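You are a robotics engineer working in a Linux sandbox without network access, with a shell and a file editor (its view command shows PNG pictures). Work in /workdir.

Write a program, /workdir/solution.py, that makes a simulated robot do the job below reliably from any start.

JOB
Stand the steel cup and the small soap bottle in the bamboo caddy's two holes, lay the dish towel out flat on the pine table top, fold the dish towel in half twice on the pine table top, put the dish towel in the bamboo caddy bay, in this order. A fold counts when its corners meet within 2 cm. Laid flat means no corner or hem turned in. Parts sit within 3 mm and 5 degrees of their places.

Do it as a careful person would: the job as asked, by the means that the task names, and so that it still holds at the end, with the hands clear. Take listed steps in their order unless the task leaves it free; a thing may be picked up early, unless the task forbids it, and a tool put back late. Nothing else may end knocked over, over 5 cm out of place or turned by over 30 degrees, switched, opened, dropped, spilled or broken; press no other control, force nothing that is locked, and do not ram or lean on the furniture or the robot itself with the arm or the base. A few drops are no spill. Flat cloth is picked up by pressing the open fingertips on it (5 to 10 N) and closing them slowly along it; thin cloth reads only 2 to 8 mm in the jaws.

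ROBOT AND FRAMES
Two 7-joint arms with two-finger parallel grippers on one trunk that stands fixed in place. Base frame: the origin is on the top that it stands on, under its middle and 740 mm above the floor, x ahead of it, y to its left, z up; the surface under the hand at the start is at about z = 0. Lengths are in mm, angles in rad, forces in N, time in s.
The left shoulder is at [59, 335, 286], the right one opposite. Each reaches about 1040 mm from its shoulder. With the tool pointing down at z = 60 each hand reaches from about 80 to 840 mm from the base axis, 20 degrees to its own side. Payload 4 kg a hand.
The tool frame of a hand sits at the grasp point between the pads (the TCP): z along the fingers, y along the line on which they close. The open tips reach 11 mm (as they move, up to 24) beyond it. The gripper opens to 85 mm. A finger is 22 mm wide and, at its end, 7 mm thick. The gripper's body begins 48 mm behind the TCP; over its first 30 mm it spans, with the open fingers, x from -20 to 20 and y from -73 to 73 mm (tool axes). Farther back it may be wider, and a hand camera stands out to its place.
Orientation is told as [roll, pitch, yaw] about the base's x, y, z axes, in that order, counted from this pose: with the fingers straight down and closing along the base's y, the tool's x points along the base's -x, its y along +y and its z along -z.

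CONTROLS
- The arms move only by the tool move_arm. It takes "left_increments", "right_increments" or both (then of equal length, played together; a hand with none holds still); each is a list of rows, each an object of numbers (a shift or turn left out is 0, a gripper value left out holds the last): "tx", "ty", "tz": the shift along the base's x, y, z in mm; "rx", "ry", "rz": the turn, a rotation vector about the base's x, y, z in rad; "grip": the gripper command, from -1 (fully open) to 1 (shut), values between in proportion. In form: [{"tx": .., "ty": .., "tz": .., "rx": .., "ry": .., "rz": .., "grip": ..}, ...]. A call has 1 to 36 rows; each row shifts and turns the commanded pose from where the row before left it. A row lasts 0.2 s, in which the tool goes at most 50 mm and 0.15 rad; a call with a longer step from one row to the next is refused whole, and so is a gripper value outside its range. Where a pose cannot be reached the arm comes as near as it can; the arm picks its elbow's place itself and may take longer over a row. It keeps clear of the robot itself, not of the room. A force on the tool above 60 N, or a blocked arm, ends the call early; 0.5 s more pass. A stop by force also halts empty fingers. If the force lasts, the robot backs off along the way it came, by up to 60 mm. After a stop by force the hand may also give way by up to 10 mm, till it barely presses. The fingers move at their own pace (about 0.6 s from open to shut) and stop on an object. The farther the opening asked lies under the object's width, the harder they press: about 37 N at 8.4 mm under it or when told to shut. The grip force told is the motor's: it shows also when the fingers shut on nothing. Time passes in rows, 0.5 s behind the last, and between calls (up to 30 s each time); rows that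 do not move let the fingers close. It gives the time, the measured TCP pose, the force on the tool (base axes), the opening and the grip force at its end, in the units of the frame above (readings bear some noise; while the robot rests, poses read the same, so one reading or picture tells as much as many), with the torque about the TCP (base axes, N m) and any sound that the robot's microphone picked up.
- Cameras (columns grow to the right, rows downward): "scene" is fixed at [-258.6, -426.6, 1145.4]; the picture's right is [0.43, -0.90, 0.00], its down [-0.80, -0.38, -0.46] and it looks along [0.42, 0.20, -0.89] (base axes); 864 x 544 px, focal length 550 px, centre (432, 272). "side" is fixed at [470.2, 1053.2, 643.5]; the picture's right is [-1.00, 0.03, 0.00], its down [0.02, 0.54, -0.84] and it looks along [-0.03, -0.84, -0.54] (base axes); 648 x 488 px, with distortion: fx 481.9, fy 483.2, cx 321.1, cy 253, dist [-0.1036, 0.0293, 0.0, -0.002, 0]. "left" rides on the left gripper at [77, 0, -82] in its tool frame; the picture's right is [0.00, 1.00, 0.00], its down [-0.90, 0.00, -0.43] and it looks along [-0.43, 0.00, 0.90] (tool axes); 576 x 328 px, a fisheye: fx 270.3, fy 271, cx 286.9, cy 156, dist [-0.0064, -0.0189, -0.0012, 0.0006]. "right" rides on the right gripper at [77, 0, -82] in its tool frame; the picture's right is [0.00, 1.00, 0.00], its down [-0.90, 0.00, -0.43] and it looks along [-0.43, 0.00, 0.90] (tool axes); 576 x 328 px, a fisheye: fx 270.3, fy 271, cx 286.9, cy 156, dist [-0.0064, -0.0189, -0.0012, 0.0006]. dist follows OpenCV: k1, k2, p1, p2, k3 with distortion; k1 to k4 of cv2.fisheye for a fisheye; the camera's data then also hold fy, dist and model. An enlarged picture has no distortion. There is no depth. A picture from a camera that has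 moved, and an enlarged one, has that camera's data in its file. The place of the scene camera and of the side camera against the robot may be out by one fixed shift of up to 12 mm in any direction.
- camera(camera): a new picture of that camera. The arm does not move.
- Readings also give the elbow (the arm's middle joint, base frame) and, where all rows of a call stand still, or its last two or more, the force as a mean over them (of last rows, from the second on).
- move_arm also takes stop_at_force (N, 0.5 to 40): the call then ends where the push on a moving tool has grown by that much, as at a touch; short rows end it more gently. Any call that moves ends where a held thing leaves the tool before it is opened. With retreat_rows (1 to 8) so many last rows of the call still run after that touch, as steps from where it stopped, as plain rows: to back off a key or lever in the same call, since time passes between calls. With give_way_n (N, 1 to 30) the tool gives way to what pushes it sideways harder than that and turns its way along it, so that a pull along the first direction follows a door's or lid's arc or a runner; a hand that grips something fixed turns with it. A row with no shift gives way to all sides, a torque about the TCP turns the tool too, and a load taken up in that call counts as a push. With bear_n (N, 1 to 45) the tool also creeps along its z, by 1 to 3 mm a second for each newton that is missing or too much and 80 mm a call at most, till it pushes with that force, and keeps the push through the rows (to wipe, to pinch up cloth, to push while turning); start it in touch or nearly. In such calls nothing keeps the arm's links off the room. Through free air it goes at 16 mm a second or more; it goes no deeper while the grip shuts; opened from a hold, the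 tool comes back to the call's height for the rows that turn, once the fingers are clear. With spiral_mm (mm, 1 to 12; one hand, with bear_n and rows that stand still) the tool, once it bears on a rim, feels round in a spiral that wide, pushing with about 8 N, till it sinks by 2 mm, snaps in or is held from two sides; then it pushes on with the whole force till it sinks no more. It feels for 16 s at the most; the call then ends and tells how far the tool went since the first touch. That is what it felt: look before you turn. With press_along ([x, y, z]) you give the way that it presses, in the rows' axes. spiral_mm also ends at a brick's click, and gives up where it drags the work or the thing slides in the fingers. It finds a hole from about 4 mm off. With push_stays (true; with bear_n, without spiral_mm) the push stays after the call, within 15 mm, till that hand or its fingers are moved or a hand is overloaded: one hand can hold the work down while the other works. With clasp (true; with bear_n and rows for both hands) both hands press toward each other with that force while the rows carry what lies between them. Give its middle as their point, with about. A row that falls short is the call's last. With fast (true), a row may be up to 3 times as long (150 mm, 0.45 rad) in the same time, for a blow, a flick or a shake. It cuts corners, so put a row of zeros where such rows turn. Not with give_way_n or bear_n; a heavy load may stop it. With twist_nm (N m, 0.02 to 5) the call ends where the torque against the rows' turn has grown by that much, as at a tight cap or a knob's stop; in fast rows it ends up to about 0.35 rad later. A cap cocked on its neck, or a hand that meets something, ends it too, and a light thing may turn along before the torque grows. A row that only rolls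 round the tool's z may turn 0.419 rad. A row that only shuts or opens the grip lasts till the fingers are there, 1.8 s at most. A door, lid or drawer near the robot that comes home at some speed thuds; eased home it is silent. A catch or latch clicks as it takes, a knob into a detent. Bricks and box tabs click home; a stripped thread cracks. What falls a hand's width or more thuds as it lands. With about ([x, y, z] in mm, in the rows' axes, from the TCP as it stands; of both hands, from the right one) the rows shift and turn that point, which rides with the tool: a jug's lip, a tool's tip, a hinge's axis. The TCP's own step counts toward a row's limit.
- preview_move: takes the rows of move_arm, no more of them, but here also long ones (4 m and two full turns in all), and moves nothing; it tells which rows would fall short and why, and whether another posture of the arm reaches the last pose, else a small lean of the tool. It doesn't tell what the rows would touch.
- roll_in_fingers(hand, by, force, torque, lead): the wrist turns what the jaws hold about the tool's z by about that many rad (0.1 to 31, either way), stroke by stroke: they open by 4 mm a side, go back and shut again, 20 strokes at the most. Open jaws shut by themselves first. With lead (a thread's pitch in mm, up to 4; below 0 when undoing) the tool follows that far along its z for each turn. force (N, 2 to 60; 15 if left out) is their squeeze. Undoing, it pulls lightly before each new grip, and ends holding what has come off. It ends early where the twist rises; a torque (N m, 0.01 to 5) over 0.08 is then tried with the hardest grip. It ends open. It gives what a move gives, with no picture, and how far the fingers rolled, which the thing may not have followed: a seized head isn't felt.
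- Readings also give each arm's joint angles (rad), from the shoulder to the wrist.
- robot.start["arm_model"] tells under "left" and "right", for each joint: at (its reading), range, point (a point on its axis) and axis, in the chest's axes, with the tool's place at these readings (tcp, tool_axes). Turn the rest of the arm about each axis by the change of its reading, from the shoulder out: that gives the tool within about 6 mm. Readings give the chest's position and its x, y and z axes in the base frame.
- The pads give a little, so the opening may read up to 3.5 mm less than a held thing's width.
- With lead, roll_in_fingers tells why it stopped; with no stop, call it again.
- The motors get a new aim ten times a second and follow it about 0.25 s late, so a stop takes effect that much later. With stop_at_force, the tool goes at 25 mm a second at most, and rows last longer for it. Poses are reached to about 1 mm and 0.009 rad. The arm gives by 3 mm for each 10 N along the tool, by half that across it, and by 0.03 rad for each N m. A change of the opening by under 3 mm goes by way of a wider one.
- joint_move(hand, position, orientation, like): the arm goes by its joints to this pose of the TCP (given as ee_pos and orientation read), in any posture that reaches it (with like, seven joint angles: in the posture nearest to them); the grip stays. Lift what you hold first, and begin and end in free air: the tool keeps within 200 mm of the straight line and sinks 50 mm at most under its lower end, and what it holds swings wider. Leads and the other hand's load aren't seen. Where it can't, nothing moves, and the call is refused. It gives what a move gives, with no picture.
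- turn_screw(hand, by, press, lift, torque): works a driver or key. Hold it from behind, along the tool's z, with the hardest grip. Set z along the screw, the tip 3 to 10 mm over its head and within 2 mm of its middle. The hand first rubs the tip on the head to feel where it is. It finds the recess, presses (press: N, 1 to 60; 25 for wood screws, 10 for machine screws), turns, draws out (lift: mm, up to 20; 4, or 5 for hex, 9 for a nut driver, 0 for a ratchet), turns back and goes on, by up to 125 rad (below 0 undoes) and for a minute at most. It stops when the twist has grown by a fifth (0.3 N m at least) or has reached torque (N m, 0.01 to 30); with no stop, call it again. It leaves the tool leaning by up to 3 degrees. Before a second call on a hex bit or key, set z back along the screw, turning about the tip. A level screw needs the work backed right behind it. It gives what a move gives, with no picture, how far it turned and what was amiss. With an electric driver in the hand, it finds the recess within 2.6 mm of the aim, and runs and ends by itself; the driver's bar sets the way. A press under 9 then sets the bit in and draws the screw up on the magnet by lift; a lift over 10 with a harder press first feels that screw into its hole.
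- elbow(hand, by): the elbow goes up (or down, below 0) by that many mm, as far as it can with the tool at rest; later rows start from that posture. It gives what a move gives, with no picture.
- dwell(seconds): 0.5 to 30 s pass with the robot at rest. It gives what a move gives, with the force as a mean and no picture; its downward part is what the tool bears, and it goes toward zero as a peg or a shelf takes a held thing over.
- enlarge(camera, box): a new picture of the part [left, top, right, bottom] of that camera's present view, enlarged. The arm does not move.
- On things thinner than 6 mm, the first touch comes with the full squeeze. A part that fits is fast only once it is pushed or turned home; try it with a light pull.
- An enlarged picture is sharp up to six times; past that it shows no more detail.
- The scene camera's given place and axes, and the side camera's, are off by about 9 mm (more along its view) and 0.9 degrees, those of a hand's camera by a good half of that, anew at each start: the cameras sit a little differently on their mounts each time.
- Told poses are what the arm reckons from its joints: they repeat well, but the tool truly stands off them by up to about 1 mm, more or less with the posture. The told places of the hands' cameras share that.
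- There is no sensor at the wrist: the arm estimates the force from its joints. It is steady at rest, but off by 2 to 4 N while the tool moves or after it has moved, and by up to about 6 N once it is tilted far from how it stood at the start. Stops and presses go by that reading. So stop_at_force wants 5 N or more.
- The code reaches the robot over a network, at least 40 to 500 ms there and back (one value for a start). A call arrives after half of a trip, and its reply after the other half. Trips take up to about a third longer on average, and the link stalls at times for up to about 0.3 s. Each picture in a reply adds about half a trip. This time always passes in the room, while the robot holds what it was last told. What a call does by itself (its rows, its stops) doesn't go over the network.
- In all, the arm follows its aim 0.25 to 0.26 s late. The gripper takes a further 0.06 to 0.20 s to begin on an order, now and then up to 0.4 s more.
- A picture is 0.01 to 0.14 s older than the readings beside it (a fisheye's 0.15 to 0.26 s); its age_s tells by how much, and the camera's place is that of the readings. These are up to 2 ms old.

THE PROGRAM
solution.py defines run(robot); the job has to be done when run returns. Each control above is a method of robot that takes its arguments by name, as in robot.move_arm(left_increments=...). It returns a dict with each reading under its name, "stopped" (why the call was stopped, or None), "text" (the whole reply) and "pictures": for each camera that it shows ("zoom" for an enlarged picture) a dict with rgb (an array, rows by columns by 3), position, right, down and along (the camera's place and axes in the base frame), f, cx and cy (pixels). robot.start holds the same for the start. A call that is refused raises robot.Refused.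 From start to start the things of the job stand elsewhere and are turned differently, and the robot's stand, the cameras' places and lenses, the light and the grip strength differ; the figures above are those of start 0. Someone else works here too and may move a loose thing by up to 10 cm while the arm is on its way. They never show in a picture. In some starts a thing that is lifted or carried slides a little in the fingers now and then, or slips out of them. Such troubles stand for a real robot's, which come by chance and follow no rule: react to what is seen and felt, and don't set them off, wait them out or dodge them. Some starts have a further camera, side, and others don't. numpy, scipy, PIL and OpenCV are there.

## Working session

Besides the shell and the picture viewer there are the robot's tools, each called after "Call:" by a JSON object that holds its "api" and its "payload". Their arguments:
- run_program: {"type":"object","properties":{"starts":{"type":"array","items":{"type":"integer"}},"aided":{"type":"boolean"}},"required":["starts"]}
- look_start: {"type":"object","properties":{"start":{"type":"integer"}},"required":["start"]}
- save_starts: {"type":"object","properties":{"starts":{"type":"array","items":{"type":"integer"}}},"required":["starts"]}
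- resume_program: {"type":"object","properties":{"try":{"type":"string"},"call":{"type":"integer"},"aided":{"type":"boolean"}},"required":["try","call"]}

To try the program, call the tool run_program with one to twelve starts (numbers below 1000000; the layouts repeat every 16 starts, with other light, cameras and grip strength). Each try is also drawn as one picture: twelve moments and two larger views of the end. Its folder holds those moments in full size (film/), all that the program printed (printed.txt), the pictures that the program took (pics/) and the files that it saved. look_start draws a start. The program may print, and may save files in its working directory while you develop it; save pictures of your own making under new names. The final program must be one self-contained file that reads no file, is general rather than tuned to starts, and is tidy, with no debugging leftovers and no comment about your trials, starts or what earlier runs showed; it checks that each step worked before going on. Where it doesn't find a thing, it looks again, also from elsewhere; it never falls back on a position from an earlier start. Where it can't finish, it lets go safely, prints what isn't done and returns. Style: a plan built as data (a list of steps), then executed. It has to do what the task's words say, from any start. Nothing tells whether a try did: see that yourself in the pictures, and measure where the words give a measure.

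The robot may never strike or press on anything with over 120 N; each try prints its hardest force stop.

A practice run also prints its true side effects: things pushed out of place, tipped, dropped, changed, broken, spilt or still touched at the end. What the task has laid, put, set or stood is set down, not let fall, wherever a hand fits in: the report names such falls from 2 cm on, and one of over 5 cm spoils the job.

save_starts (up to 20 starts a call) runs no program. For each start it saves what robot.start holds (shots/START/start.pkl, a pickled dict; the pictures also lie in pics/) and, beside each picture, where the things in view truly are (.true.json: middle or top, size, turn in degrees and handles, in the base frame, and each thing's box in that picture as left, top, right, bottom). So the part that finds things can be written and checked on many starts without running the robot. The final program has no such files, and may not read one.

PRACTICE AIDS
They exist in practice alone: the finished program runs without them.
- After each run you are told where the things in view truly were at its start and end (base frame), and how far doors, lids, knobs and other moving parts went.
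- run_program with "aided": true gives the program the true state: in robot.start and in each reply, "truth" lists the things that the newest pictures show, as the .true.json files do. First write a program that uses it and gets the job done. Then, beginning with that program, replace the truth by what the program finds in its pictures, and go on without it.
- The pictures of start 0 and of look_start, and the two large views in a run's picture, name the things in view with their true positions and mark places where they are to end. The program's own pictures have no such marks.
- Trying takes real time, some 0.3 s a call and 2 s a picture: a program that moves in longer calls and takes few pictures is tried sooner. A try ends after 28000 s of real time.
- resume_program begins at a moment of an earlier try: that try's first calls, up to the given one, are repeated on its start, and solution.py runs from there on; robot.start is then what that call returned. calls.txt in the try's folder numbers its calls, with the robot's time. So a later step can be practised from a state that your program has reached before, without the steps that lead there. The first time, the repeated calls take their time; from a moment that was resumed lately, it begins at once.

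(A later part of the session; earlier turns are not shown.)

```bash
cd /workdir && cat dev/devlib.py dev/xlib.py dev/e9.py dev/e12.py dev/mock.py dev/data.py dev/mk.sh tmp/views.py tmp/tv2.py tmp/ears.py
```

```text
import pickle, time
SQ=[124,0,452,328]
class Dev:
    """wraps robot: keeps truth and logs"""
    def __init__(s,robot):
        s.r=robot; s.start=robot.start; s.Refused=robot.Refused; s.th={}; s.shots=[]; s.log=[]; s.tag=''; s.t=0; s.last=robot.start
        s.note(robot.start)
    def note(s,res):
        for t in res.get('truth') or []: s.th[t['name']]=t
    def __getattr__(s,name):
        f=getattr(s.r,name)
        def g(**kw):
            res=f(**kw); s.note(res)
            if 'time_s' in res: s.t=res['time_s']; s.last=res
            s.log.append(dict(name=name,kw=kw,tag=s.tag,state={a:b for a,b in res.items() if a not in('pictures','arm_model')}))
            if name in('camera','enlarge'):
                for k,p in res['pictures'].items():
                    q=dict(p); q['rgb']=cv2.imencode('.png',np.ascontiguousarray(p['rgb']))[1]
                    s.shots.append(dict(tag=s.tag,cam=kw['camera'],kind=name,pic=q,truth=res.get('truth'),t=s.t,
                        state={a:b for a,b in s.last.items() if a not in('pictures','text','truth','arm_model')}))
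            return res
        return g
    def save(s):
        pickle.dump(s.shots,open('shots.pkl','wb')); pickle.dump(s.log,open('log.pkl','wb'))
def say(b,tag,hands=HANDS):
    r=b.state
    print(tag,'t',r['time_s'],(r['stopped'] or '')[:60],*[f"| {h[0]} {r[h+'_ee_pos']} F{r[h+'_wrist_force']} g{r[h+'_finger_gap']} q{np.round(r[h+'_joint angles'],1).tolist()}" for h in hands],flush=True)

def note(*a):
    with open('notes.txt','a') as f: print(*a,file=f)
class X:
    def __init__(s,robot):
        s.d=d=Dev(robot); s.b=b=Body(d)
        if 'pine table top' not in d.th or 'bamboo caddy' not in d.th or 'dish towel' not in d.th: d.camera(camera='scene'); d.shots.clear()
        s.T=T=np.array(d.th['pine table top']['top']); b.room=Room(T[0]+390,T[1]-610)
        s.C=T[:2]+[60,-320]; b.room.put('caddy',s.C,40,(168,103)); s.Y=max(T[1]+30,0); s.off={}
    def W(s): return s.d.th['dish towel']
    def own(s): return np.array(s.W()['own_corners'])
    def show(s,tag):
        w=s.W(); c=s.own(); note(tag,int(s.d.t),'|'.join(' '.join(map(str,p)) for p in c.astype(int)),'o',w['lies_open'],'top',int(w['top_z']),'s',*np.linalg.norm(c-np.roll(c,-1,0),axis=1).round().astype(int).tolist())
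    def look(s,h,xy,z,tag,headings=(0,0.5,-0.5,1,-1,1.5,-1.5),quiet=False):
        plans=[([Pose(at(xy,z)-grip_frame(hd,l)@[77,0,-82],grip_frame(hd,l),85)],()) for l in (0.44,0.2) for hd in headings]
        p=s.b.choose(h,plans)
        if p is None: raise Trouble('no look')
        s.b.reach(h,p[0]); s.b.move({h:p[0]},rest=1); s.d.tag=tag
        v=View(s.d.enlarge(camera=h,box=SQ)['pictures']['zoom'],gap=s.b.gap(h))
        if s.off.get(h) is None: s.off[h]=mount_offset(v)
        v.mount(s.off[h] if s.off[h] is not None else np.zeros(6))
        if not quiet: s.show(tag)
        return v
    def snap(s,tag,p=None,cam='scene',r=110):
        d=s.d; d.tag=tag
        if cam=='scene':
            pic=dict(rgb=np.zeros((2,2,3)),f=550,cx=432,cy=272,position=[-258.6,-426.6,1145.4],right=[.43,-.9,0],down=[-.8,-.38,-.46],along=[.42,.2,-.89])
            u=View(pic).pixels(np.array(s.W()['centre'] if p is None else p,float))
            u=np.clip(u,[r,r],[864-r,544-r]); d.enlarge(camera='scene',box=[int(u[0]-r),int(u[1]-r),int(u[0]+r),int(u[1]+r)])
        else: d.camera(camera=cam)
        s.show(tag)
    def pinch_plans(s,h,p,headings,later,gap=40,leans=(0,0.25,-0.25,0.5)):
        for lean in leans:
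            for hd in headings:
                R=grip_frame(hd,lean); tip=R@[-np.sign(lean)*8,0,23]
                for lt in later(hd):
                    yield ([Pose(at(p,80)-tip,R,gap),Pose(at(p,0)-tip,R)],[Pose(at(p,60)-tip,R,0)]+lt,hd,lean)
    def pinch(s,h,plan,gap=40,force=7,say=True):
        b=s.b; path,later=plan[:2]; b.reach(h,path,later); low=path[1]
        b.move({h:[low.shifted([0,0,16])]}); b.move({h:[low.shifted([0,0,-8])]},stride=5,stop_at_force=6)
        b.play({h:[{'grip':grip_for(x)} for x in np.linspace(gap-4,0,8)]+[{'grip':1}]*2},bear_n=force,press_along=[0,0,-1])
        if say: print('pinch',h,np.round(plan[2:],2).tolist(),b.pose(h).p.tolist(),'gap',b.gap(h),flush=True)

def towel_of(x):
    b=x.b; d=x.d
    if 'rgb' not in d.start.get('pictures',{}).get('left',{}): d.start=dict(d.start,pictures={'left':{'rgb':np.zeros((328,576,3))}})
    return Towel(b,Eyes(b),Caddy(x.C,0.),np.array(x.W()['centre'][:2]))
def truth_flat(x):
    c=x.own(); s=np.linalg.norm(c-np.roll(c,-1,0),axis=1)
    return x.W()['lies_open']>=0.96 and min(s[0],s[2])>266 and min(s[1],s[3])>386
def rel(t,hands,way,var):
    b=t.b if hasattr(t,'b') else t.body
    if var==0: t.release(hands)
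    elif var==1:
        b.play({h:[{'grip':grip_for(g)} for g in (12,25,40,50)] for h in hands})
        b.move({h:[b.pose(h).shifted(at(30*way,25)),b.pose(h).shifted(at(35*way,70),85)] for h in hands},stride=20)
    else:
        b.play({h:[{'grip':grip_for(g)} for g in (10,20,30,30)] for h in hands})
        b.move({h:[b.pose(h).shifted(at(45*way,3)),b.pose(h).shifted(at(50*way,70),85)] for h in hands},stride=15)
def fold1(x,t,var):
    b=x.b; c=x.own()[:,:2]; far,near=((1,2),(0,3)) if c[1,0]>c[0,0] else ((0,3),(1,2))
    order=(0,1) if c[far[0],1]>c[far[1],1] else (1,0)
    t.park('left'); plans={}
    for h,k in zip(HANDS,order):
        F,N=c[far[k]],c[near[k]]; lo=unit(c[far[1-k]]-F); ln=unit(c[near[1-k]]-N)
        def ps():
            for p in pinches(h,F+14*lo,unit(N-F)):
                for el in ((0.6,0.3,0,-0.3) if var==1 else (0,-0.3)):
                    yield p,t.folding(p,N+14*ln,10,el),p,el,k
        plans[h]=t.plan(h,ps())
        if plans[h] is None: raise Trouble('fold1 no plan')
    for h in HANDS: t.take(plans[h][2],plans[h][1])
    x.snap('f1p'); c=x.own()[:,:2]
    def paths():
        o={}
        for h in HANDS:
            _,_,p,el,k=plans[h]; N=c[near[k]]; o[h]=t.folding(p,N+14*unit(c[near[1-k]]-N),10,el)
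        return o
    print('f1 head',[(round(plans[h][2].heading,1),plans[h][3]) for h in HANDS])
    b.move({h:p[:3] for h,p in paths().items()},stride=20,rest=1)
    x.d.tag='f1v'
    for h in HANDS: t.eyes.picture(h)
    x.show('f1v'); c=x.own()[:,:2]
    b.move({h:p[3:] for h,p in paths().items()},stride=15,rest=1)
    rel(t,HANDS,unit(c[near[0]]-plans['left'][2].hem+c[near[1]]-plans['right'][2].hem),var)
    t.spot=c[list(near)].mean(0)+[70,0]
def fold2(x,t,var,inset):
    b=x.b; c=x.own()[:,:2]; A,B=(c[0]+c[1])/2,(c[2]+c[3])/2
    if A[1]<B[1]: A,B=B,A
    u=unit(B-A); v=across(u); v=v*np.sign(v[0]); A,B=A+inset*v,B+inset*v
    t.park('left')
    for h,F,N in (('right',A,B),('left',B,A),('right',B,A)):
        def ps():
            for p in pinches(h,F,unit(N-F),36):
                for el in ((0.6,0.3,0) if var==1 else (0,0.3)): yield p,t.folding(p,N,14,el),p,el
        pl=t.plan(h,ps())
        if pl: break
    else: raise Trouble('fold2 no plan')
    p=pl[2]; t.take(p,pl[1]); x.snap('f2p'); print('f2',h,round(p.heading,1),pl[3],np.round(F))
    def path():
        c=x.own()[:,:2]; N2=min(((c[0]+c[1])/2,(c[2]+c[3])/2),key=lambda q:dist(q,N)) if x.d.tag=='f2p' else None
        return t.folding(p,N2+inset*v,14,pl[3])
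    pa=path(); b.move({h:pa[:2]},stride=20,rest=1); x.snap('f2m'); b.move({h:pa[2:3]},stride=20,rest=1); x.d.tag='f2v'; t.eyes.picture(h)
    b.move({h:pa[3:]},stride=15,rest=1); rel(t,[h],unit(N-F),var)
    t.spot=(3*N+F)/4+(70-inset)*v
    return unit(N-F)
def stow(x,t,cloth,way,var):
    b=x.b; o=cloth.outline(); mid=cloth.middle(); off=o-mid; o2=o[np.abs(off@across(way))<8]; spine=o2[np.argmin(o2@way)]
    bay=t.caddy.place(BAY_MIDDLE); h='right'; t.park('left'); b.room.things.pop('caddy')
    def ps():
        for p in pinches(h,spine,way,30):
            fr=grip_frame(p.heading+wrap(np.pi-bearing(p.inward))); end=bay+[100-25,0]
            for lean in (0.3,0.6):
                yield p,[p.lifted(20),tips_at(spine+100*way,130,p.frame()),tips_at(spine+150*way,240,tipped(p.frame(),AHEAD,lean)),tips_at(bay+[-100,0],250,tipped(fr,AHEAD,lean)),
                   tips_at(bay+[-100,0],190,tipped(fr,AHEAD,lean)),tips_at(end+[-25,0],35,fr),tips_at(end,16,fr)],p
    pl=t.plan(h,ps())
    if pl is None: raise Trouble('stow no plan')
    t.take(pl[2],pl[1]); x.snap('sp'); b.move({h:pl[1][:3]},stride=20,rest=2); x.snap('sh'); b.move({h:pl[1][3:4]},stride=25,rest=3); b.move({h:pl[1][4:]},stride=18,rest=1)
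    t.release([h],44); x.d.tag='se'; t.eyes.look(h,bay,330); x.show('se'); print('bay',bay)
def run(robot):
    x=X(robot); b=x.b; d=x.d; t=towel_of(x); k=int(x.W()['centre'][0]); var=k%3; inset=(70,45)[k//3%2]; print('var',var,inset)
    t.watch=lambda tag:(x.snap(tag,p=(550,t.middle_y,150),r=140),setattr(d,'tag','w'))
    try:
        for n in range(6):
            d.tag=f's{n}'; cl=t.survey(); x.show(f's{n}'); d.tag=f'w{n}'
            if truth_flat(x): break
            if n==5 or d.t>260: return
            try: t.spread_once(cl)
            except Trouble as e:
                print('trouble',d.t,e); t.let_go()
        print('calls',len(d.log)); d.tag='f1t'; fold1(x,t,var); d.tag='f1'; t.survey(); x.show('f1'); print('calls',len(d.log))
        d.tag='f2t'; way=fold2(x,t,var,inset); d.tag='f2'; cl=t.survey(330); x.show('f2'); print('calls',len(d.log))
        d.tag='st'; stow(x,t,cl,way,var)
    except Trouble as e: print('TROUBLE',e)
    finally: d.save()
NAMES={CUP:'steel brush cup',BOTTLE:'small soap bottle'}
def run(robot):
    d=Dev(robot); b=Body(d); eyes=Eyes(b); site=Site(b,eyes); P=Porter(site)
    def tv(tag):
        note(tag,round(d.t),*[(d.th.get(n,{}).get('centre'),d.th.get(n,{}).get('tilt')) for n in NAMES.values()],'tcp',b.pose('right').p,b.gap('right'),{v.name:p.round() for v,p in site.places.items()},site.caddy and site.caddy.middle.round(1))
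    try:
        d.tag='survey'; site.survey(); tv('survey'); T=d.th['pine table top']['top']; note('room',b.room.back-T[0]-390,b.room.right-T[1]+613)
        for v in (CUP,BOTTLE):
            for k in range(4):
                d.tag=v.name
                try: P.stand(v); tv('ok'); break
                except Trouble as e: tv('fail'); print('trouble',round(d.t),e); note('trouble',e); d.camera(camera='right')
        if any(l['kw'].get('spiral_mm') for l in d.log): print('spiral')
    except Trouble as e: print('TROUBLE',e)
    finally: d.save()
import sys; sys.path.insert(0,'/workdir/dev')
from data import *
exec(open('/workdir/solution.py').read())
class Mock:
    class Refused(Exception): pass
    def __init__(s,i):
        s.start,s.th=start(i); s.start=dict(s.start,truth=list(s.th.values())); s.s={k:v for k,v in s.start.items() if k not in('pictures',)}; s.t=0; s.swings=0
        s.ch={h:Chain(s.start['arm_model'][h],np.array(s.start['chest position'])) for h in HANDS}
        for h in HANDS: s.put(h,np.array([s.s[h+'_joint angles']]))
    def put(s,h,q):
        _,_,p,R=s.ch[h].forward(q); s.s[h+'_joint angles']=q[0].tolist(); s.s[h+'_ee_pos']=p[0].tolist(); s.s[h+'_orientation']=Rotation.from_matrix(R[0]@np.diag([-1.,1,-1])).as_euler('xyz').tolist()
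    def out(s,stopped=None): s.s['stopped']=stopped; s.s['time_s']=round(s.t,1); return dict(s.s)
    def move_arm(s,**kw):
        st=None
        for h in HANDS:
            rows=kw.get(h+'_increments') or []; assert len(rows)<=36; q=np.array([s.s[h+'_joint angles']]); _,_,p,R=s.ch[h].forward(q); p,R=p[0],R[0]
            for r in rows:
                d=np.array([r.get(k,0) for k in('tx','ty','tz','rx','ry','rz')]); assert np.linalg.norm(d[:3])<=50*(3 if kw.get('fast') else 1) and np.linalg.norm(d[3:])<=.15*(3 if kw.get('fast') else 1),d
                p=p+d[:3]; R=turn(d[3:])@R; q,_=s.ch[h].solve(q,Pose(p,R),3)
                if 'grip' in r: s.s[h+'_finger_gap']=max((1-r['grip'])/2*85,2.0)
                if kw.get('stop_at_force') and p[2]+tip_reach(s.s[h+'_finger_gap'])*R[2,2]<0: st='force'; break
            s.put(h,q)
        s.t+=0.2*max(len(kw.get(h+'_increments') or []) for h in HANDS)+0.8
        return s.out(st)
    def joint_move(s,hand,position,orientation,like): s.put(hand,np.array([like])); s.t+=4; s.swings+=1; return s.out()
    def enlarge(s,**kw): return dict(pictures={'zoom':dict(rgb=np.zeros((4,4,3),np.uint8),f=1,cx=0,cy=0,position=[0,0,0],right=[1,0,0],down=[0,1,0],along=[0,0,1])})
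    camera=enlarge
def why(b,hand,path,later=()):
    ch=b.chains[hand]; q=ch.postures(path[0])
    if not len(q): print('  no posture'); return
    m=b.rate(hand,q,path,later); k=np.argmax(m); poses=densify([*path,*later]); tr,miss=ch.follow(q[k:k+1],poses); tr=tr[:,0]; g=b.gaps(hand,poses)
    mid,r=ch.balls(tr,g); room=b.room.clearance(mid,r); i=np.argmin(room)
    per=[b.room.clearance(np.concatenate([mid[i:i+1,[j]*5]],1),r[[j]*5])[0] if j<len(r)-4 else 99 for j in range(len(r))]
    sl=ch.slack(tr); j=np.argmin(sl); jj=np.argmin(np.minimum(tr[j]-ch.low,ch.high-tr[j])-JOINT_MARGINS)
    print(f'  {hand} merit {m[k]:.0f} miss {miss[0]:.1f} room {room[i]:.0f} at {poses[i].p.round()} ball {np.argmin(per)} {mid[i,np.argmin(per)].round()} slack {600*sl[j]:.0f} j{jj+1} at {poses[j].p.round()} mast {ball_gap(mid,r,MAST_BALLS[:,:3],MAST_BALLS[:,3]).min()-10:.0f} other {ball_gap(mid,r,*b.balls(other_hand(hand)))[:len(densify(path))].min()-10:.0f} q0 {q[k].round(1)}')
_choose=Body.choose
def choose(s,hand,plans,enough=20.):
    plans=list(plans); p=_choose(s,hand,plans,enough)
    if p is None:
        ms=[s.best_posture(hand,*pl[:2])[0] for pl in plans]; print()
        for k in np.argsort(ms)[::-1][:2]: why(s,hand,*plans[k][:2])
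    return p
Body.choose=choose
import pickle,json,glob,sys,numpy as np,cv2
sys.path.insert(0,'/workdir/dev')
from mont import mont
np.set_printoptions(precision=2,suppress=True,linewidth=200)
def shots(path):
    sh=pickle.load(open(f'/workdir/runs/{path}/shots.pkl','rb'))
    for s in sh: s['pic']['rgb']=cv2.imdecode(s['pic']['rgb'],1)
    return sh
def start(i):
    s=pickle.load(open(f'/workdir/shots/{i}/start.pkl','rb'));th={}
    for c in s['pictures']:
        for t in json.load(open(f'/workdir/shots/{i}/pics/000_{c}.true.json'))['things']: th[t['name']]=t
    return s,th
def src(*names): return ''.join(open(f'/workdir/dev/{n}.py').read() for n in names)
def bgr(im): return np.ascontiguousarray(im[...,::-1])
#!/bin/bash
cd /workdir; for n in "$@"; do cat dev/$n.py; echo; done > solution.py; python3 -c "import solution" && echo built; rm -rf __pycache__
import sys,time,os; sys.path.insert(0,'/workdir/dev')
from data import *
exec(src('p0_head','p1_motion','p2_view','p3_find'))
def towel_views(pats,tags=None):
    out=[]
    cache=pickle.load(open('/workdir/tmp/mo.pkl','rb')) if os.path.exists('/workdir/tmp/mo.pkl') else {}
    for pat in pats:
      for r in sorted(glob.glob('/workdir/runs/'+pat)):
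        r=r.split('/')[-1]
        if not os.path.exists(f'/workdir/runs/{r}/shots.pkl'): continue
        for k,s in enumerate(shots(r)):
            if s['cam']=='scene' or s['kind']!='enlarge' or (tags and s['tag'] not in tags): continue
            w=[t for t in s['truth'] or [] if t['name']=='dish towel']
            if not w: continue
            gap=s['state'][s['cam']+'_finger_gap']; key=(r.split('start')[1],s['cam'])
            if cache.get(key) is None and gap>80: cache[key]=mount_offset(View(s['pic'],gap=gap))
            out.append((f'{r} {k}',View(s['pic'],cache.get(key),gap),w[0]))
    pickle.dump(cache,open('/workdir/tmp/mo.pkl','wb'))
    return out
exec(src('p4_cloth'))
def room_of(name):
    _,th=start(int(name.split('start')[1].split()[0])%16); T=th['pine table top']['top']; return Room(T[0]+390,T[1]-610)
def draw(name,v,w,cl,cs,half=200,size=440):
    c=cl.middle(); G=Grid(c-half,c+half,2*half/size); im=np.clip(bgr(v.read(v.rgb,G.level(2))[::-1,::-1])*1.25,0,255).astype(np.uint8)
    P=lambda p:tuple((size-1-(np.asarray(p)[:2]-G.low)/G.step)[::-1].round().astype(int).tolist())
    cv2.polylines(im,[np.array([P(p) for p in cl.outline()])],True,(255,255,255),1)
    for k,p in enumerate(w['own_corners']): cv2.circle(im,P(p),3,(0,255,0),-1); cv2.putText(im,str(k),P(np.array(p[:2])+[4,-4]),0,.5,(0,255,0),1)
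    for k in cs:
        cv2.line(im,P(k.p),P(k.p+40*k.long),(0,0,255),1); cv2.line(im,P(k.p),P(k.p+k.inset*k.short),(255,0,0),2); cv2.putText(im,f'{k.score:.2f}',P(k.p-20*(k.long+k.short)+[0,12]),0,.5,(255,255,0),2)
    cv2.putText(im,name,(4,16),0,.5,(255,255,0),1); return im
exec(open('/workdir/tmp/views.py').read())
# usage: tv2.py cols size half run:tag,tag ...   (first picture of each tag; tag may be an index)
cols,size,half=map(int,sys.argv[1:4]); ims=[]
for a in sys.argv[4:]:
    r,tags=a.split(':'); r=r.replace('.','_start'); sh=shots(r); vs={int(n.split()[1]):(n,v,w) for n,v,w in towel_views([r])}
    for tag in tags.split(','):
        k=int(tag) if tag.isdigit() else next((k for k,s in enumerate(sh) if s['tag']==tag),None)
        if k is None: continue
        if k not in vs or sh[k]['tag'] in('f1v','f2v'):
            im=cv2.resize(bgr(sh[k]['pic']['rgb']),(size,size)); cv2.putText(im,f'{r} {k} {tag}',(4,16),0,.5,(255,255,0),1); ims.append(im); continue
        n,v,w=vs[k]; cl=Cloth([v],room_of(n))
        if cl.area>500: ims.append(draw(n+' '+sh[k]['tag'],v,w,cl,cl.corners(0.2),half,size))
mont(ims,'/workdir/tmp/a.png',cols,size); print(len(ims))
exec(open('/workdir/tmp/views.py').read())
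ims=[]; seen=set()
for n,v,w in towel_views(['00[5-9]_*','01[01]_*']):
    if w['lies_open']<0.7: continue
    c=np.array(w['own_corners']); cl=None
    for k in range(4):
        key=(n.split()[0],k,tuple((c[k,:2]/12).round()))
        if key in seen or read_pixels(cv2.erode(v.free(),np.ones((41,41)),borderValue=0),v.pixels(c[k])[None])[0]<.99: continue
        cl=cl or Cloth([v],room_of(n))
        if cl.area<500: continue
        seen.add(key); d=np.linalg.norm(cl.outline()-c[k,:2],axis=1).min(); crowd=cl.grid.read(cv2.filter2D(cl.cover,-1,disc(12,1.5)),c[k:k+1,:2])[0]
        if crowd>0.6 and d<25:
            G=Grid(c[k,:2]-45,c[k,:2]+45,.5); im=np.clip(bgr(v.read(v.rgb,G.level(2))[::-1,::-1])*1.25,0,255).astype(np.uint8); cv2.circle(im,(90,90),2,(0,255,0),-1)
            cv2.putText(im,n.replace('_start','.')+f' c{k} z{c[k,2]:.0f}',(2,12),0,.42,(255,255,0),1); ims.append(im)
print(len(seen),len(ims)); mont(ims[:63],'tmp/a.png',9,180)
```

View /workdir/tmp/a.png

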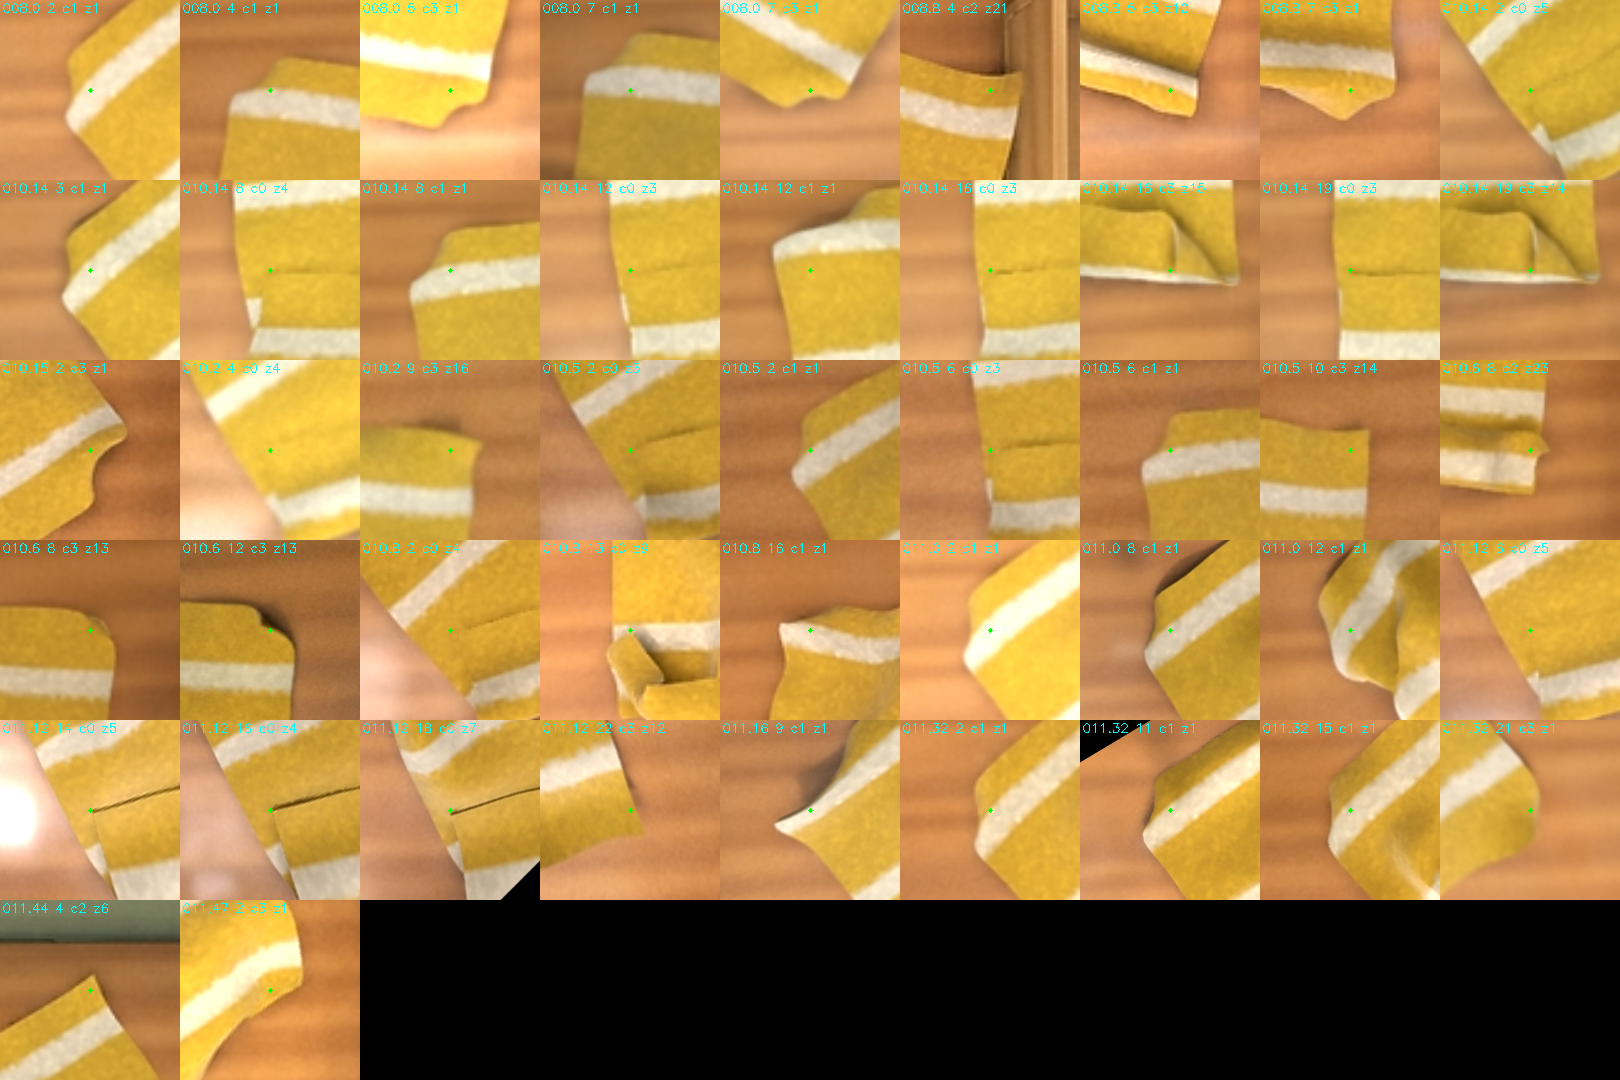

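View /workdir/start0/pics/000_scene.png

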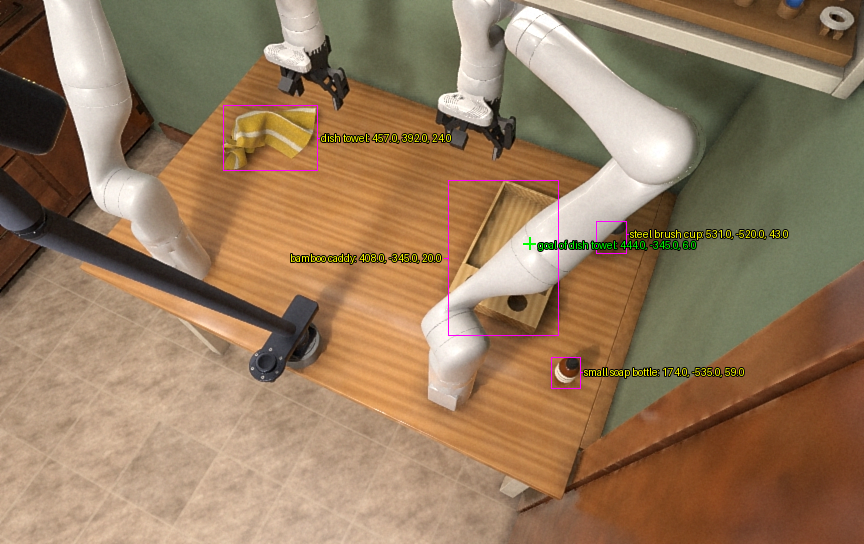

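```bash
cd /workdir && for s in 0 1 5 14 13; do echo == $s; cat runs/010_start$s/notes.txt | cut -c1-200 | head -40; done; cat shots/0/pics/000_scene.true.json | head -120
```

```text
== 0
== 1
== 5
== 14
== 13
{"time_s": 0.0, "things": [{"name": "steel brush cup", "centre": [531.0, -520.0, 43.0], "size": [55.0, 55.0, 85.0], "yaw": -88.0, "tilt": 0, "foot_top_z": [0.0, 85.0], "box": [596, 221, 626, 253]}, {"name": "small soap bottle", "centre": [174.0, -535.0, 59.0], "size": [42.0, 42.0, 118.0], "yaw": -99.0, "tilt": 0, "foot_top_z": [0.0, 118.0], "box": [551, 357, 580, 388]}, {"name": "dish towel", "centre": [457.0, 392.0, 24.0], "corners": [[447.0, 458.0, 23.0], [326.0, 427.0, 3.0], [498.0, 270.0, 13.0], [599.0, 332.0, 15.0]], "top_z": 73.0, "own_corners": [[326.0, 427.0, 3.0], [436.0, 393.0, 2.0], [599.0, 332.0, 15.0], [430.0, 287.0, 1.0]], "lies_open": 0.24, "box": [223, 105, 317, 170]}, {"name": "pine table top", "top": [348.0, -25.0, 0.0], "size": [1180.0, 790.0], "yaw": -90.0}, {"name": "bamboo caddy bay", "top": [444.0, -345.0, 6.0], "size": [190.0, 246.0], "yaw": -90.0}, {"name": "bamboo caddy", "centre": [408.0, -345.0, 20.0], "size": [206.0, 336.0, 40.0], "yaw": -90.0, "tilt": 0, "foot_top_z": [0.0, 40.0], "box": [448, 180, 558, 335]}]}cat: runs/010_start0/notes.txt: No such file or directory
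cat: runs/010_start1/notes.txt: No such file or directory
cat: runs/010_start5/notes.txt: No such file or directory
cat: runs/010_start14/notes.txt: No such file or directory
cat: runs/010_start13/notes.txt: No such file or directory
```

```bash
cd /workdir && for s in 0 1 5 14 13 12 15; do echo == $s; cat runs/010_start$s/printed.txt | cut -c1-170 | head -44; done
```

```text
== 0
var 1 70
s0 14 326 427 3|436 393 2|599 332 15|430 287 1 o 0.24 top 73 s 115 175 175 174
pull 0.25 [r 0.25 2.0] s1 55 248 151 1|498 285 1|696 -68 6|449 -194 1 o 0.97 top 16 s 284 405 277 399
calls 23
[l 0 2.0] [r -0.5 2.0] f1p 96 263 161 1|502 282 1|689 -62 7|470 -188 1 o 0.93 top 18 s 268 392 253 406
f1 head [(np.float64(-1.1), 0.6), (np.float64(2.0), 0.6)]
f1v 101 265 161 1|341 179 60|517 -153 32|470 -188 1 o 0.51 top 60 s 98 377 66 405
f1 124 257 155 1|261 151 4|467 -192 15|456 -198 1 o 0.51 top 32 s 6 400 19 405
calls 51
[r 0 7.2] f2p 152 258 176 1|262 175 7|459 -176 12|450 -182 1 o 0.49 top 31 s 7 403 15 406
f2 right 0.5 0.6 [320. 188.]
f2m 156 352 20 127|357 21 136|459 -176 12|450 -182 1 o 0.3 top 153 s 10 254 15 257
f2 173 457 -179 12|464 -185 10|455 -185 9|450 -187 1 o 0.27 top 22 s 9 9 10 15
calls 70
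[r 0 2.0] sp 195 446 -167 11|461 -178 11|451 -178 8|446 -180 1 o 0.25 top 24 s 19 10 9 16
sh 200 473 -126 54|546 -87 1|527 -101 1|474 -117 23 o 0.1 top 257 s 98 24 60 32
se 219 351 -273 27|368 -440 7|423 -279 30|338 -284 7 o 0.26 top 66 s 169 172 88 26
bay [ 444. -345.]
== 1
var 0 70
s0 9 417 399 6|515 321 1|626 209 2|508 268 6 o 0.24 top 62 s 125 158 132 160
pull 0.25 [r 0.3 6.8] s1 56 523 188 20|563 134 1|471 -222 1|417 0 1 o 0.44 top 43 s 70 368 228 217
pull 0.47 [l 0 5.3] s2 87 496 392 17|561 340 1|538 -16 8|366 122 1 o 0.57 top 27 s 85 357 221 300
tips [[([533, -14], 21, 0.49), ([614, 348], 21, 0.84)], [([350, 74], 0, 0.0), ([482, 421], 34, 0.41)]]
[l 0 5.5] [r 0 2.4] taut 383 hang 130 670 252 121|710 196 278|661 -198 316|682 -142 36 o 0.19 top 319 s 171 399 286 403
s3 145 528 254 3|398 195 2|335 -201 17|614 -150 1 o 0.82 top 19 s 143 401 284 413
tips [[([610, -151], 34, 0.93), ([528, 253], 34, 0.87)], [([338, -202], 0, 0.0), ([326, 204], 0, 0.0)]]
[l 0 2.0] [r 0 6.8] trouble 178.2 stopped in row 2 (right hand): the held thing left the tool; the commanded pose is now the measured one
s4 191 374 168 12|417 203 5|392 -187 35|635 -106 3 o 0.6 top 36 s 56 392 258 379
tips [[([633, -106], 34, 0.75), ([425, 225], 34, 0.35)], [([392, -200], 0, 0.0), ([355, 222], 34, 0.18)]]
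[l 0 2.9] [r 0 2.0] taut 383 hang 224 609 167 221|661 186 314|597 -119 60|675 -204 310 o 0.29 top 323 s 108 402 275 387
s5 239 376 158 1|327 181 9|537 -156 1|349 -204 14 o 0.61 top 40 s 55 397 194 363
== 5
var 2 45
s0 9 368 355 2|486 304 1|605 238 3|468 216 1 o 0.22 top 67 s 129 136 139 171
pull 0.24 [r 0 2.4] s1 42 366 172 3|497 246 1|588 -88 1|463 -219 1 o 0.74 top 36 s 150 346 181 403
tips [[([615, -120], 0, 0.0), ([514, 252], 21, 0.49)], [([472, -226], 0, 0.0), ([314, 160], 21, 0.84)]]
[l 0 7.7] [r 0 6.5] taut 380 hang 85 690 205 290|662 209 97|680 -185 52|674 -191 308 o 0.14 top 321 s 195 397 256 397
s2 100 377 201 3|541 207 1|594 -187 3|333 -196 1 o 0.82 top 27 s 164 398 261 399
tips [[([595, -190], 21, 0.84), ([558, 208], 21, 0.49)], [([334, -200], 34, 0.54), ([324, 199], 21, 0.71)]]
[l 0 6.7] [r 0 1.7] taut 379 hang 133 665 212 29|669 205 311|681 -197 302|670 -189 42 o 0.09 top 318 s 282 402 260 401
s3 148 619 202 1|336 205 10|306 -191 15|582 -204 14 o 0.99 top 17 s 283 397 276 408
calls 64
[l 0 0.7] TROUBLE the left hand's pinch caught nothing
== 14
var 1 70
s0 7 283 442 3|406 467 1|548 437 4|418 376 4 o 0.2 top 77 s 126 145 144 150
pull 0.2 [r 0.25 2.0] s1 50 324 223 5|449 307 1|692 0 4|455 -143 1 o 0.83 top 24 s 151 392 277 389
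tips [[([688, -1], 21, 0.83), ([464, 318], 0, 0.0)], [([451, -143], 34, 0.6), ([272, 199], 21, 0.68)]]
[l 0 2.4] [r 0 4.4] taut 380 hang 105 673 266 330|664 276 102|687 -116 51|672 -133 309 o 0.11 top 331 s 228 396 259 400
s2 122 377 263 4|538 273 1|600 -115 4|322 -115 1 o 0.84 top 27 s 161 393 278 382
tips [[([594, -112], 21, 0.83), ([554, 274], 0, 0.0)], [([323, -131], 21, 0.75), ([324, 274], 21, 0.62)]]
[l 0 2.4] [r 0 2.0] taut 382 hang 165 693 279 299|659 255 101|673 -141 93|676 -112 296 o 0.17 top 328 s 202 396 205 391
s3 183 359 262 3|505 269 1|593 -125 4|326 -116 6 o 0.82 top 26 s 146 404 267 379
tips [[([587, -124], 21, 0.8), ([516, 285], 0, 0.0)], [([334, -142], 0, 0.0), ([303, 259], 21, 0.85)]]
[l 0 2.0] [r 0 2.0] taut 380 hang 222 706 260 297|660 261 100|660 -145 68|666 -113 311 o 0.14 top 324 s 202 407 245 375
s4 240 380 260 3|559 272 1|584 -143 4|331 -116 15 o 0.83 top 18 s 179 416 255 379
tips [[([578, -140], 21, 0.83), ([557, 274], 21, 0.94)], [([327, -148], 0, 0.0), ([326, 263], 21, 0.39)]]
[l 0 3.2] [r 0 0.0] trouble 275.8 the right hand's pinch caught nothing
s5 288 398 268 3|572 276 1|585 -133 2|341 -108 14 o 0.82 top 18 s 174 409 246 380
== 13
var 1 70
s0 16 332 275 1|429 205 1|572 125 1|436 136 1 o 0.25 top 59 s 120 164 136 174
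pull 0.26 [r 0 7.9] s1 58 310 157 1|432 188 1|631 -154 3|428 -143 2 o 0.68 top 36 s 126 396 203 322
tips [[([629, -155], 21, 0.86), ([436, 204], 0, 0.0)], [([435, -220], 0, 0.0), ([308, 154], 34, 0.57)]]
[l 0 3.1] [r 0.25 7.2] trouble 110.1 stopped in row 2 (right hand): the held thing left the tool; the commanded pose is now the measured one
s2 128 309 155 1|400 188 9|643 -127 1|430 -143 2 o 0.67 top 33 s 97 398 214 322
tips [[([641, -126], 21, 0.94), ([406, 200], 34, 0.44)], [([456, -221], 0, 0.0), ([306, 152], 34, 0.65)]]
[l 0 13.9] [r -0.25 2.4] taut 381 hang 170 635 222 73|619 205 313|629 -205 308|648 -176 53 o 0.13 top 327 s 241 410 257 399
s3 193 571 224 2|340 205 3|357 -205 4|596 -190 5 o 0.87 top 17 s 232 410 239 415
tips [[([596, -194], 34, 0.87), ([568, 223], 34, 0.89)], [([340, -208], 0, 0.0), ([318, 204], 0, 0.0)]]
[l 0 1.2] [r 0 2.4] trouble 240.6 stopped in row 7 (left hand): the held thing left the tool; the commanded pose is now the measured one
s4 256 680 65 1|540 101 3|527 -140 42|408 -151 8 o 0.38 top 54 s 145 244 124 347
pull 0.41 [l 0 8.4] s5 291 633 387 1|484 412 12|573 183 26|341 139 5 o 0.4 top 43 s 151 246 237 383
== 12
var 1 70
s0 16 407 469 5|528 453 1|681 418 2|549 363 1 o 0.21 top 86 s 122 157 143 177
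pull 0.21 [r 0.55 0.4] trouble 34.1 the right hand's pinch caught nothing
s1 42 407 469 5|528 453 1|682 418 1|550 359 1 o 0.21 top 85 s 122 158 145 180
pull 0.22 [r 0.55 0.8] s2 75 277 261 1|521 401 1|728 58 7|483 -98 1 o 0.98 top 11 s 281 401 291 414
calls 31
TROUBLE fold1 no plan
== 15
var 0 70
s0 15 281 395 4|380 393 1|564 409 1|423 323 1 o 0.21 top 75 s 99 185 165 159
pull 0.22 [r 0.25 8.9] s1 58 233 138 1|467 290 1|698 -45 5|469 -181 1 o 0.98 top 11 s 279 407 266 397
calls 26
[l 0 2.9] [r -0.5 1.9] f1p 98 238 151 1|464 284 1|682 -37 6|476 -184 1 o 0.95 top 15 s 262 388 253 411
f1 head [(np.float64(-1.0), 0), (np.float64(2.1), 0)]
f1v 102 233 146 1|289 179 30|516 -142 28|475 -182 1 o 0.52 top 45 s 71 393 63 408
f1 123 229 146 1|244 156 14|487 -167 11|478 -179 1 o 0.52 top 18 s 22 404 18 409
calls 57
[r 0 2.4] f2p 143 218 163 1|237 175 12|472 -156 9|466 -166 1 o 0.51 top 18 s 25 406 14 412
f2 right 0.6 0 [292. 193.]
f2m 147 341 5 19|346 20 146|472 -156 9|466 -166 1 o 0.35 top 154 s 128 256 14 213
f2 160 382 -62 5|461 -132 30|471 -157 11|466 -166 1 o 0.29 top 45 s 108 33 14 134
calls 76
[r 0 4.1] sp 181 375 -48 5|458 -122 29|465 -146 11|460 -156 1 o 0.28 top 43 s 114 31 15 137
sh 186 459 -85 78|564 -78 5|554 -58 11|439 -69 1 o 0.11 top 249 s 128 23 116 81
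TROUBLE stopped in row 14 (right hand): the held thing left the tool; the commanded pose is now the measured one
```

```bash
cd /workdir && head -30 runs/011_start0/calls.txt | cut -c1-150; head -8 runs/011_start0/notes.txt | cut -c1-200; cat dev/e10.py; cat dev/mont.py; ls runs/011_start0
```

```text
1 4.1 s joint_move
2 5.6 s move_arm
3 9.2 s joint_move
4 13.0 s joint_move
5 14.5 s move_arm
6 14.9 s enlarge
7 18.3 s joint_move
8 20.5 s joint_move
9 23.1 s joint_move
10 25.6 s joint_move
11 27.1 s move_arm
12 27.5 s enlarge
13 30.3 s move_arm
14 32.2 s move_arm
15 36.9 s move_arm
16 42.7 s move_arm
17 45.7 s move_arm
18 47.9 s move_arm
19 50.1 s move_arm
20 52.8 s move_arm
21 53.2 s enlarge
22 56.4 s move_arm
23 56.8 s enlarge
24 60.1 s joint_move
25 62.5 s joint_move
26 65.2 s joint_move
27 66.8 s move_arm
28 67.3 s enlarge
29 69.4 s move_arm
30 69.8 s enlarge
s0 14 326 427 3|436 393 2|599 332 15|430 287 1 o 0.24 top 73 s 115 175 175 174
pinch right 0.25 1.7 36.3
s1 56 285 174 1|459 257 1|692 -61 5|448 -191 1 o 0.85 top 30 s 193 394 276 400
skip the towel has moved
skip the towel has moved
pinch left 0 2.3 18.4
T 7 l 1 2 0.4 32 10 10.0 0.03 12 0 2.3 2.3
pinch left 0 3.2 10.4
def quick_open(x,t):
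    for n in range(3):
        x.d.tag=f's{n}'; cl=t.survey(); x.show(f's{n}'); x.d.tag='w'
        if x.W()['lies_open']>0.78: return cl
        try: t.pull(cl)
        except Trouble as e: note('trouble',e); t.let_go()
    return t.survey()
def run(robot):
    x=X(robot); b=x.b; d=x.d; t=towel_of(x); rng=np.random.default_rng(int(np.sum(d.start['pictures']['left']['rgb'])))
    try:
        quick_open(x,t)
        for h,sites in (('left',[(1,2,.04),(1,2,.22),(1,2,.4),(1,0,.3),(1,0,.6),(1,2,.13),(1,2,.31)]),('right',[(2,1,.3),(2,1,.13),(2,3,.5),(3,0,.2),(3,0,.38),(3,0,.55),(3,0,.29)])):
            t.park(other_hand(h))
            for i,j,f in sites:
                c=x.own()[:,:2]; u=unit(c[j]-c[i]); n=across(u); n=n*np.sign(n@(c.mean(0)-c[i])); P=c[i]+f*(c[j]-c[i])
                depth=rng.choice([32,40,48]); off=rng.choice([10,2,-9]); bite=Bite(float(depth),float(depth+off),float(rng.choice([6,10])),float(rng.choice([0,0.03])),int(rng.choice([6,12])))
                pl=t.plan(h,((p,[p.lifted(30)]) for p in pinches(h,P,n,bite)))
                if pl is None: continue
                d.tag='t'; ok=True
                try: t.take(*pl)
                except Trouble as e:
                    ok=False
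                    if 'nothing' not in str(e): note('skip',e); t.let_go(); continue
                g0=b.gap(h); p=pl[0]
                if ok:
                    try: b.move({h:[p.lifted(25)]},stride=15,rest=1)
                    except Trouble: pass
                g1=b.gap(h); d.tag='u'; d.camera(camera=h)
                note('T',len(d.shots)-1,h[0],i,j,f,depth,off,bite.press,bite.tilt,bite.rows,p.lean,g0,g1)
                if ok: b.move({h:[p.lifted(4)]},stride=15)
                t.release([h],50)
    except Trouble as e: print('TROUBLE',e)
    finally: d.save()
import sys, cv2, numpy as np
def mont(files,out,cols=3,w=480):
    ims=[]
    for f in files:
        im=cv2.imread(f) if isinstance(f,str) else f
        im=cv2.resize(im,(w,int(im.shape[0]*w/im.shape[1])),interpolation=cv2.INTER_AREA)
        if isinstance(f,str): cv2.putText(im,f.split('/')[-1][:-4],(3,14),0,0.45,(255,255,0),1)
        ims.append(im)
    rows=[]
    for k in range(0,len(ims),cols):
        r=ims[k:k+cols];h=max(i.shape[0] for i in r)
        r=[np.pad(i,((0,h-i.shape[0]),(0,0),(0,0))) for i in r]
        row=np.hstack(r);rows.append(np.pad(row,((0,0),(0,cols*w-row.shape[1]),(0,0))))
    cv2.imwrite(out,np.vstack(rows))
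if __name__=='__main__':
    mont(sys.argv[3:],'/workdir/tmp/a.png',int(sys.argv[1]),int(sys.argv[2]))
calls.txt
film
film.png
log.pkl
notes.txt
pics
printed.txt
shots.pkl
solution.py
```

```bash
cd /workdir && python3 tmp/tv2.py 4 440 270 011.0:2 011.32:2 011.16:2 011.48:2 010.14:s1 010.5:s1 010.13:s1 010.1:s1 010.2:s1 010.6:s1 010.8:s1 011.44:2
```

```text
12
```

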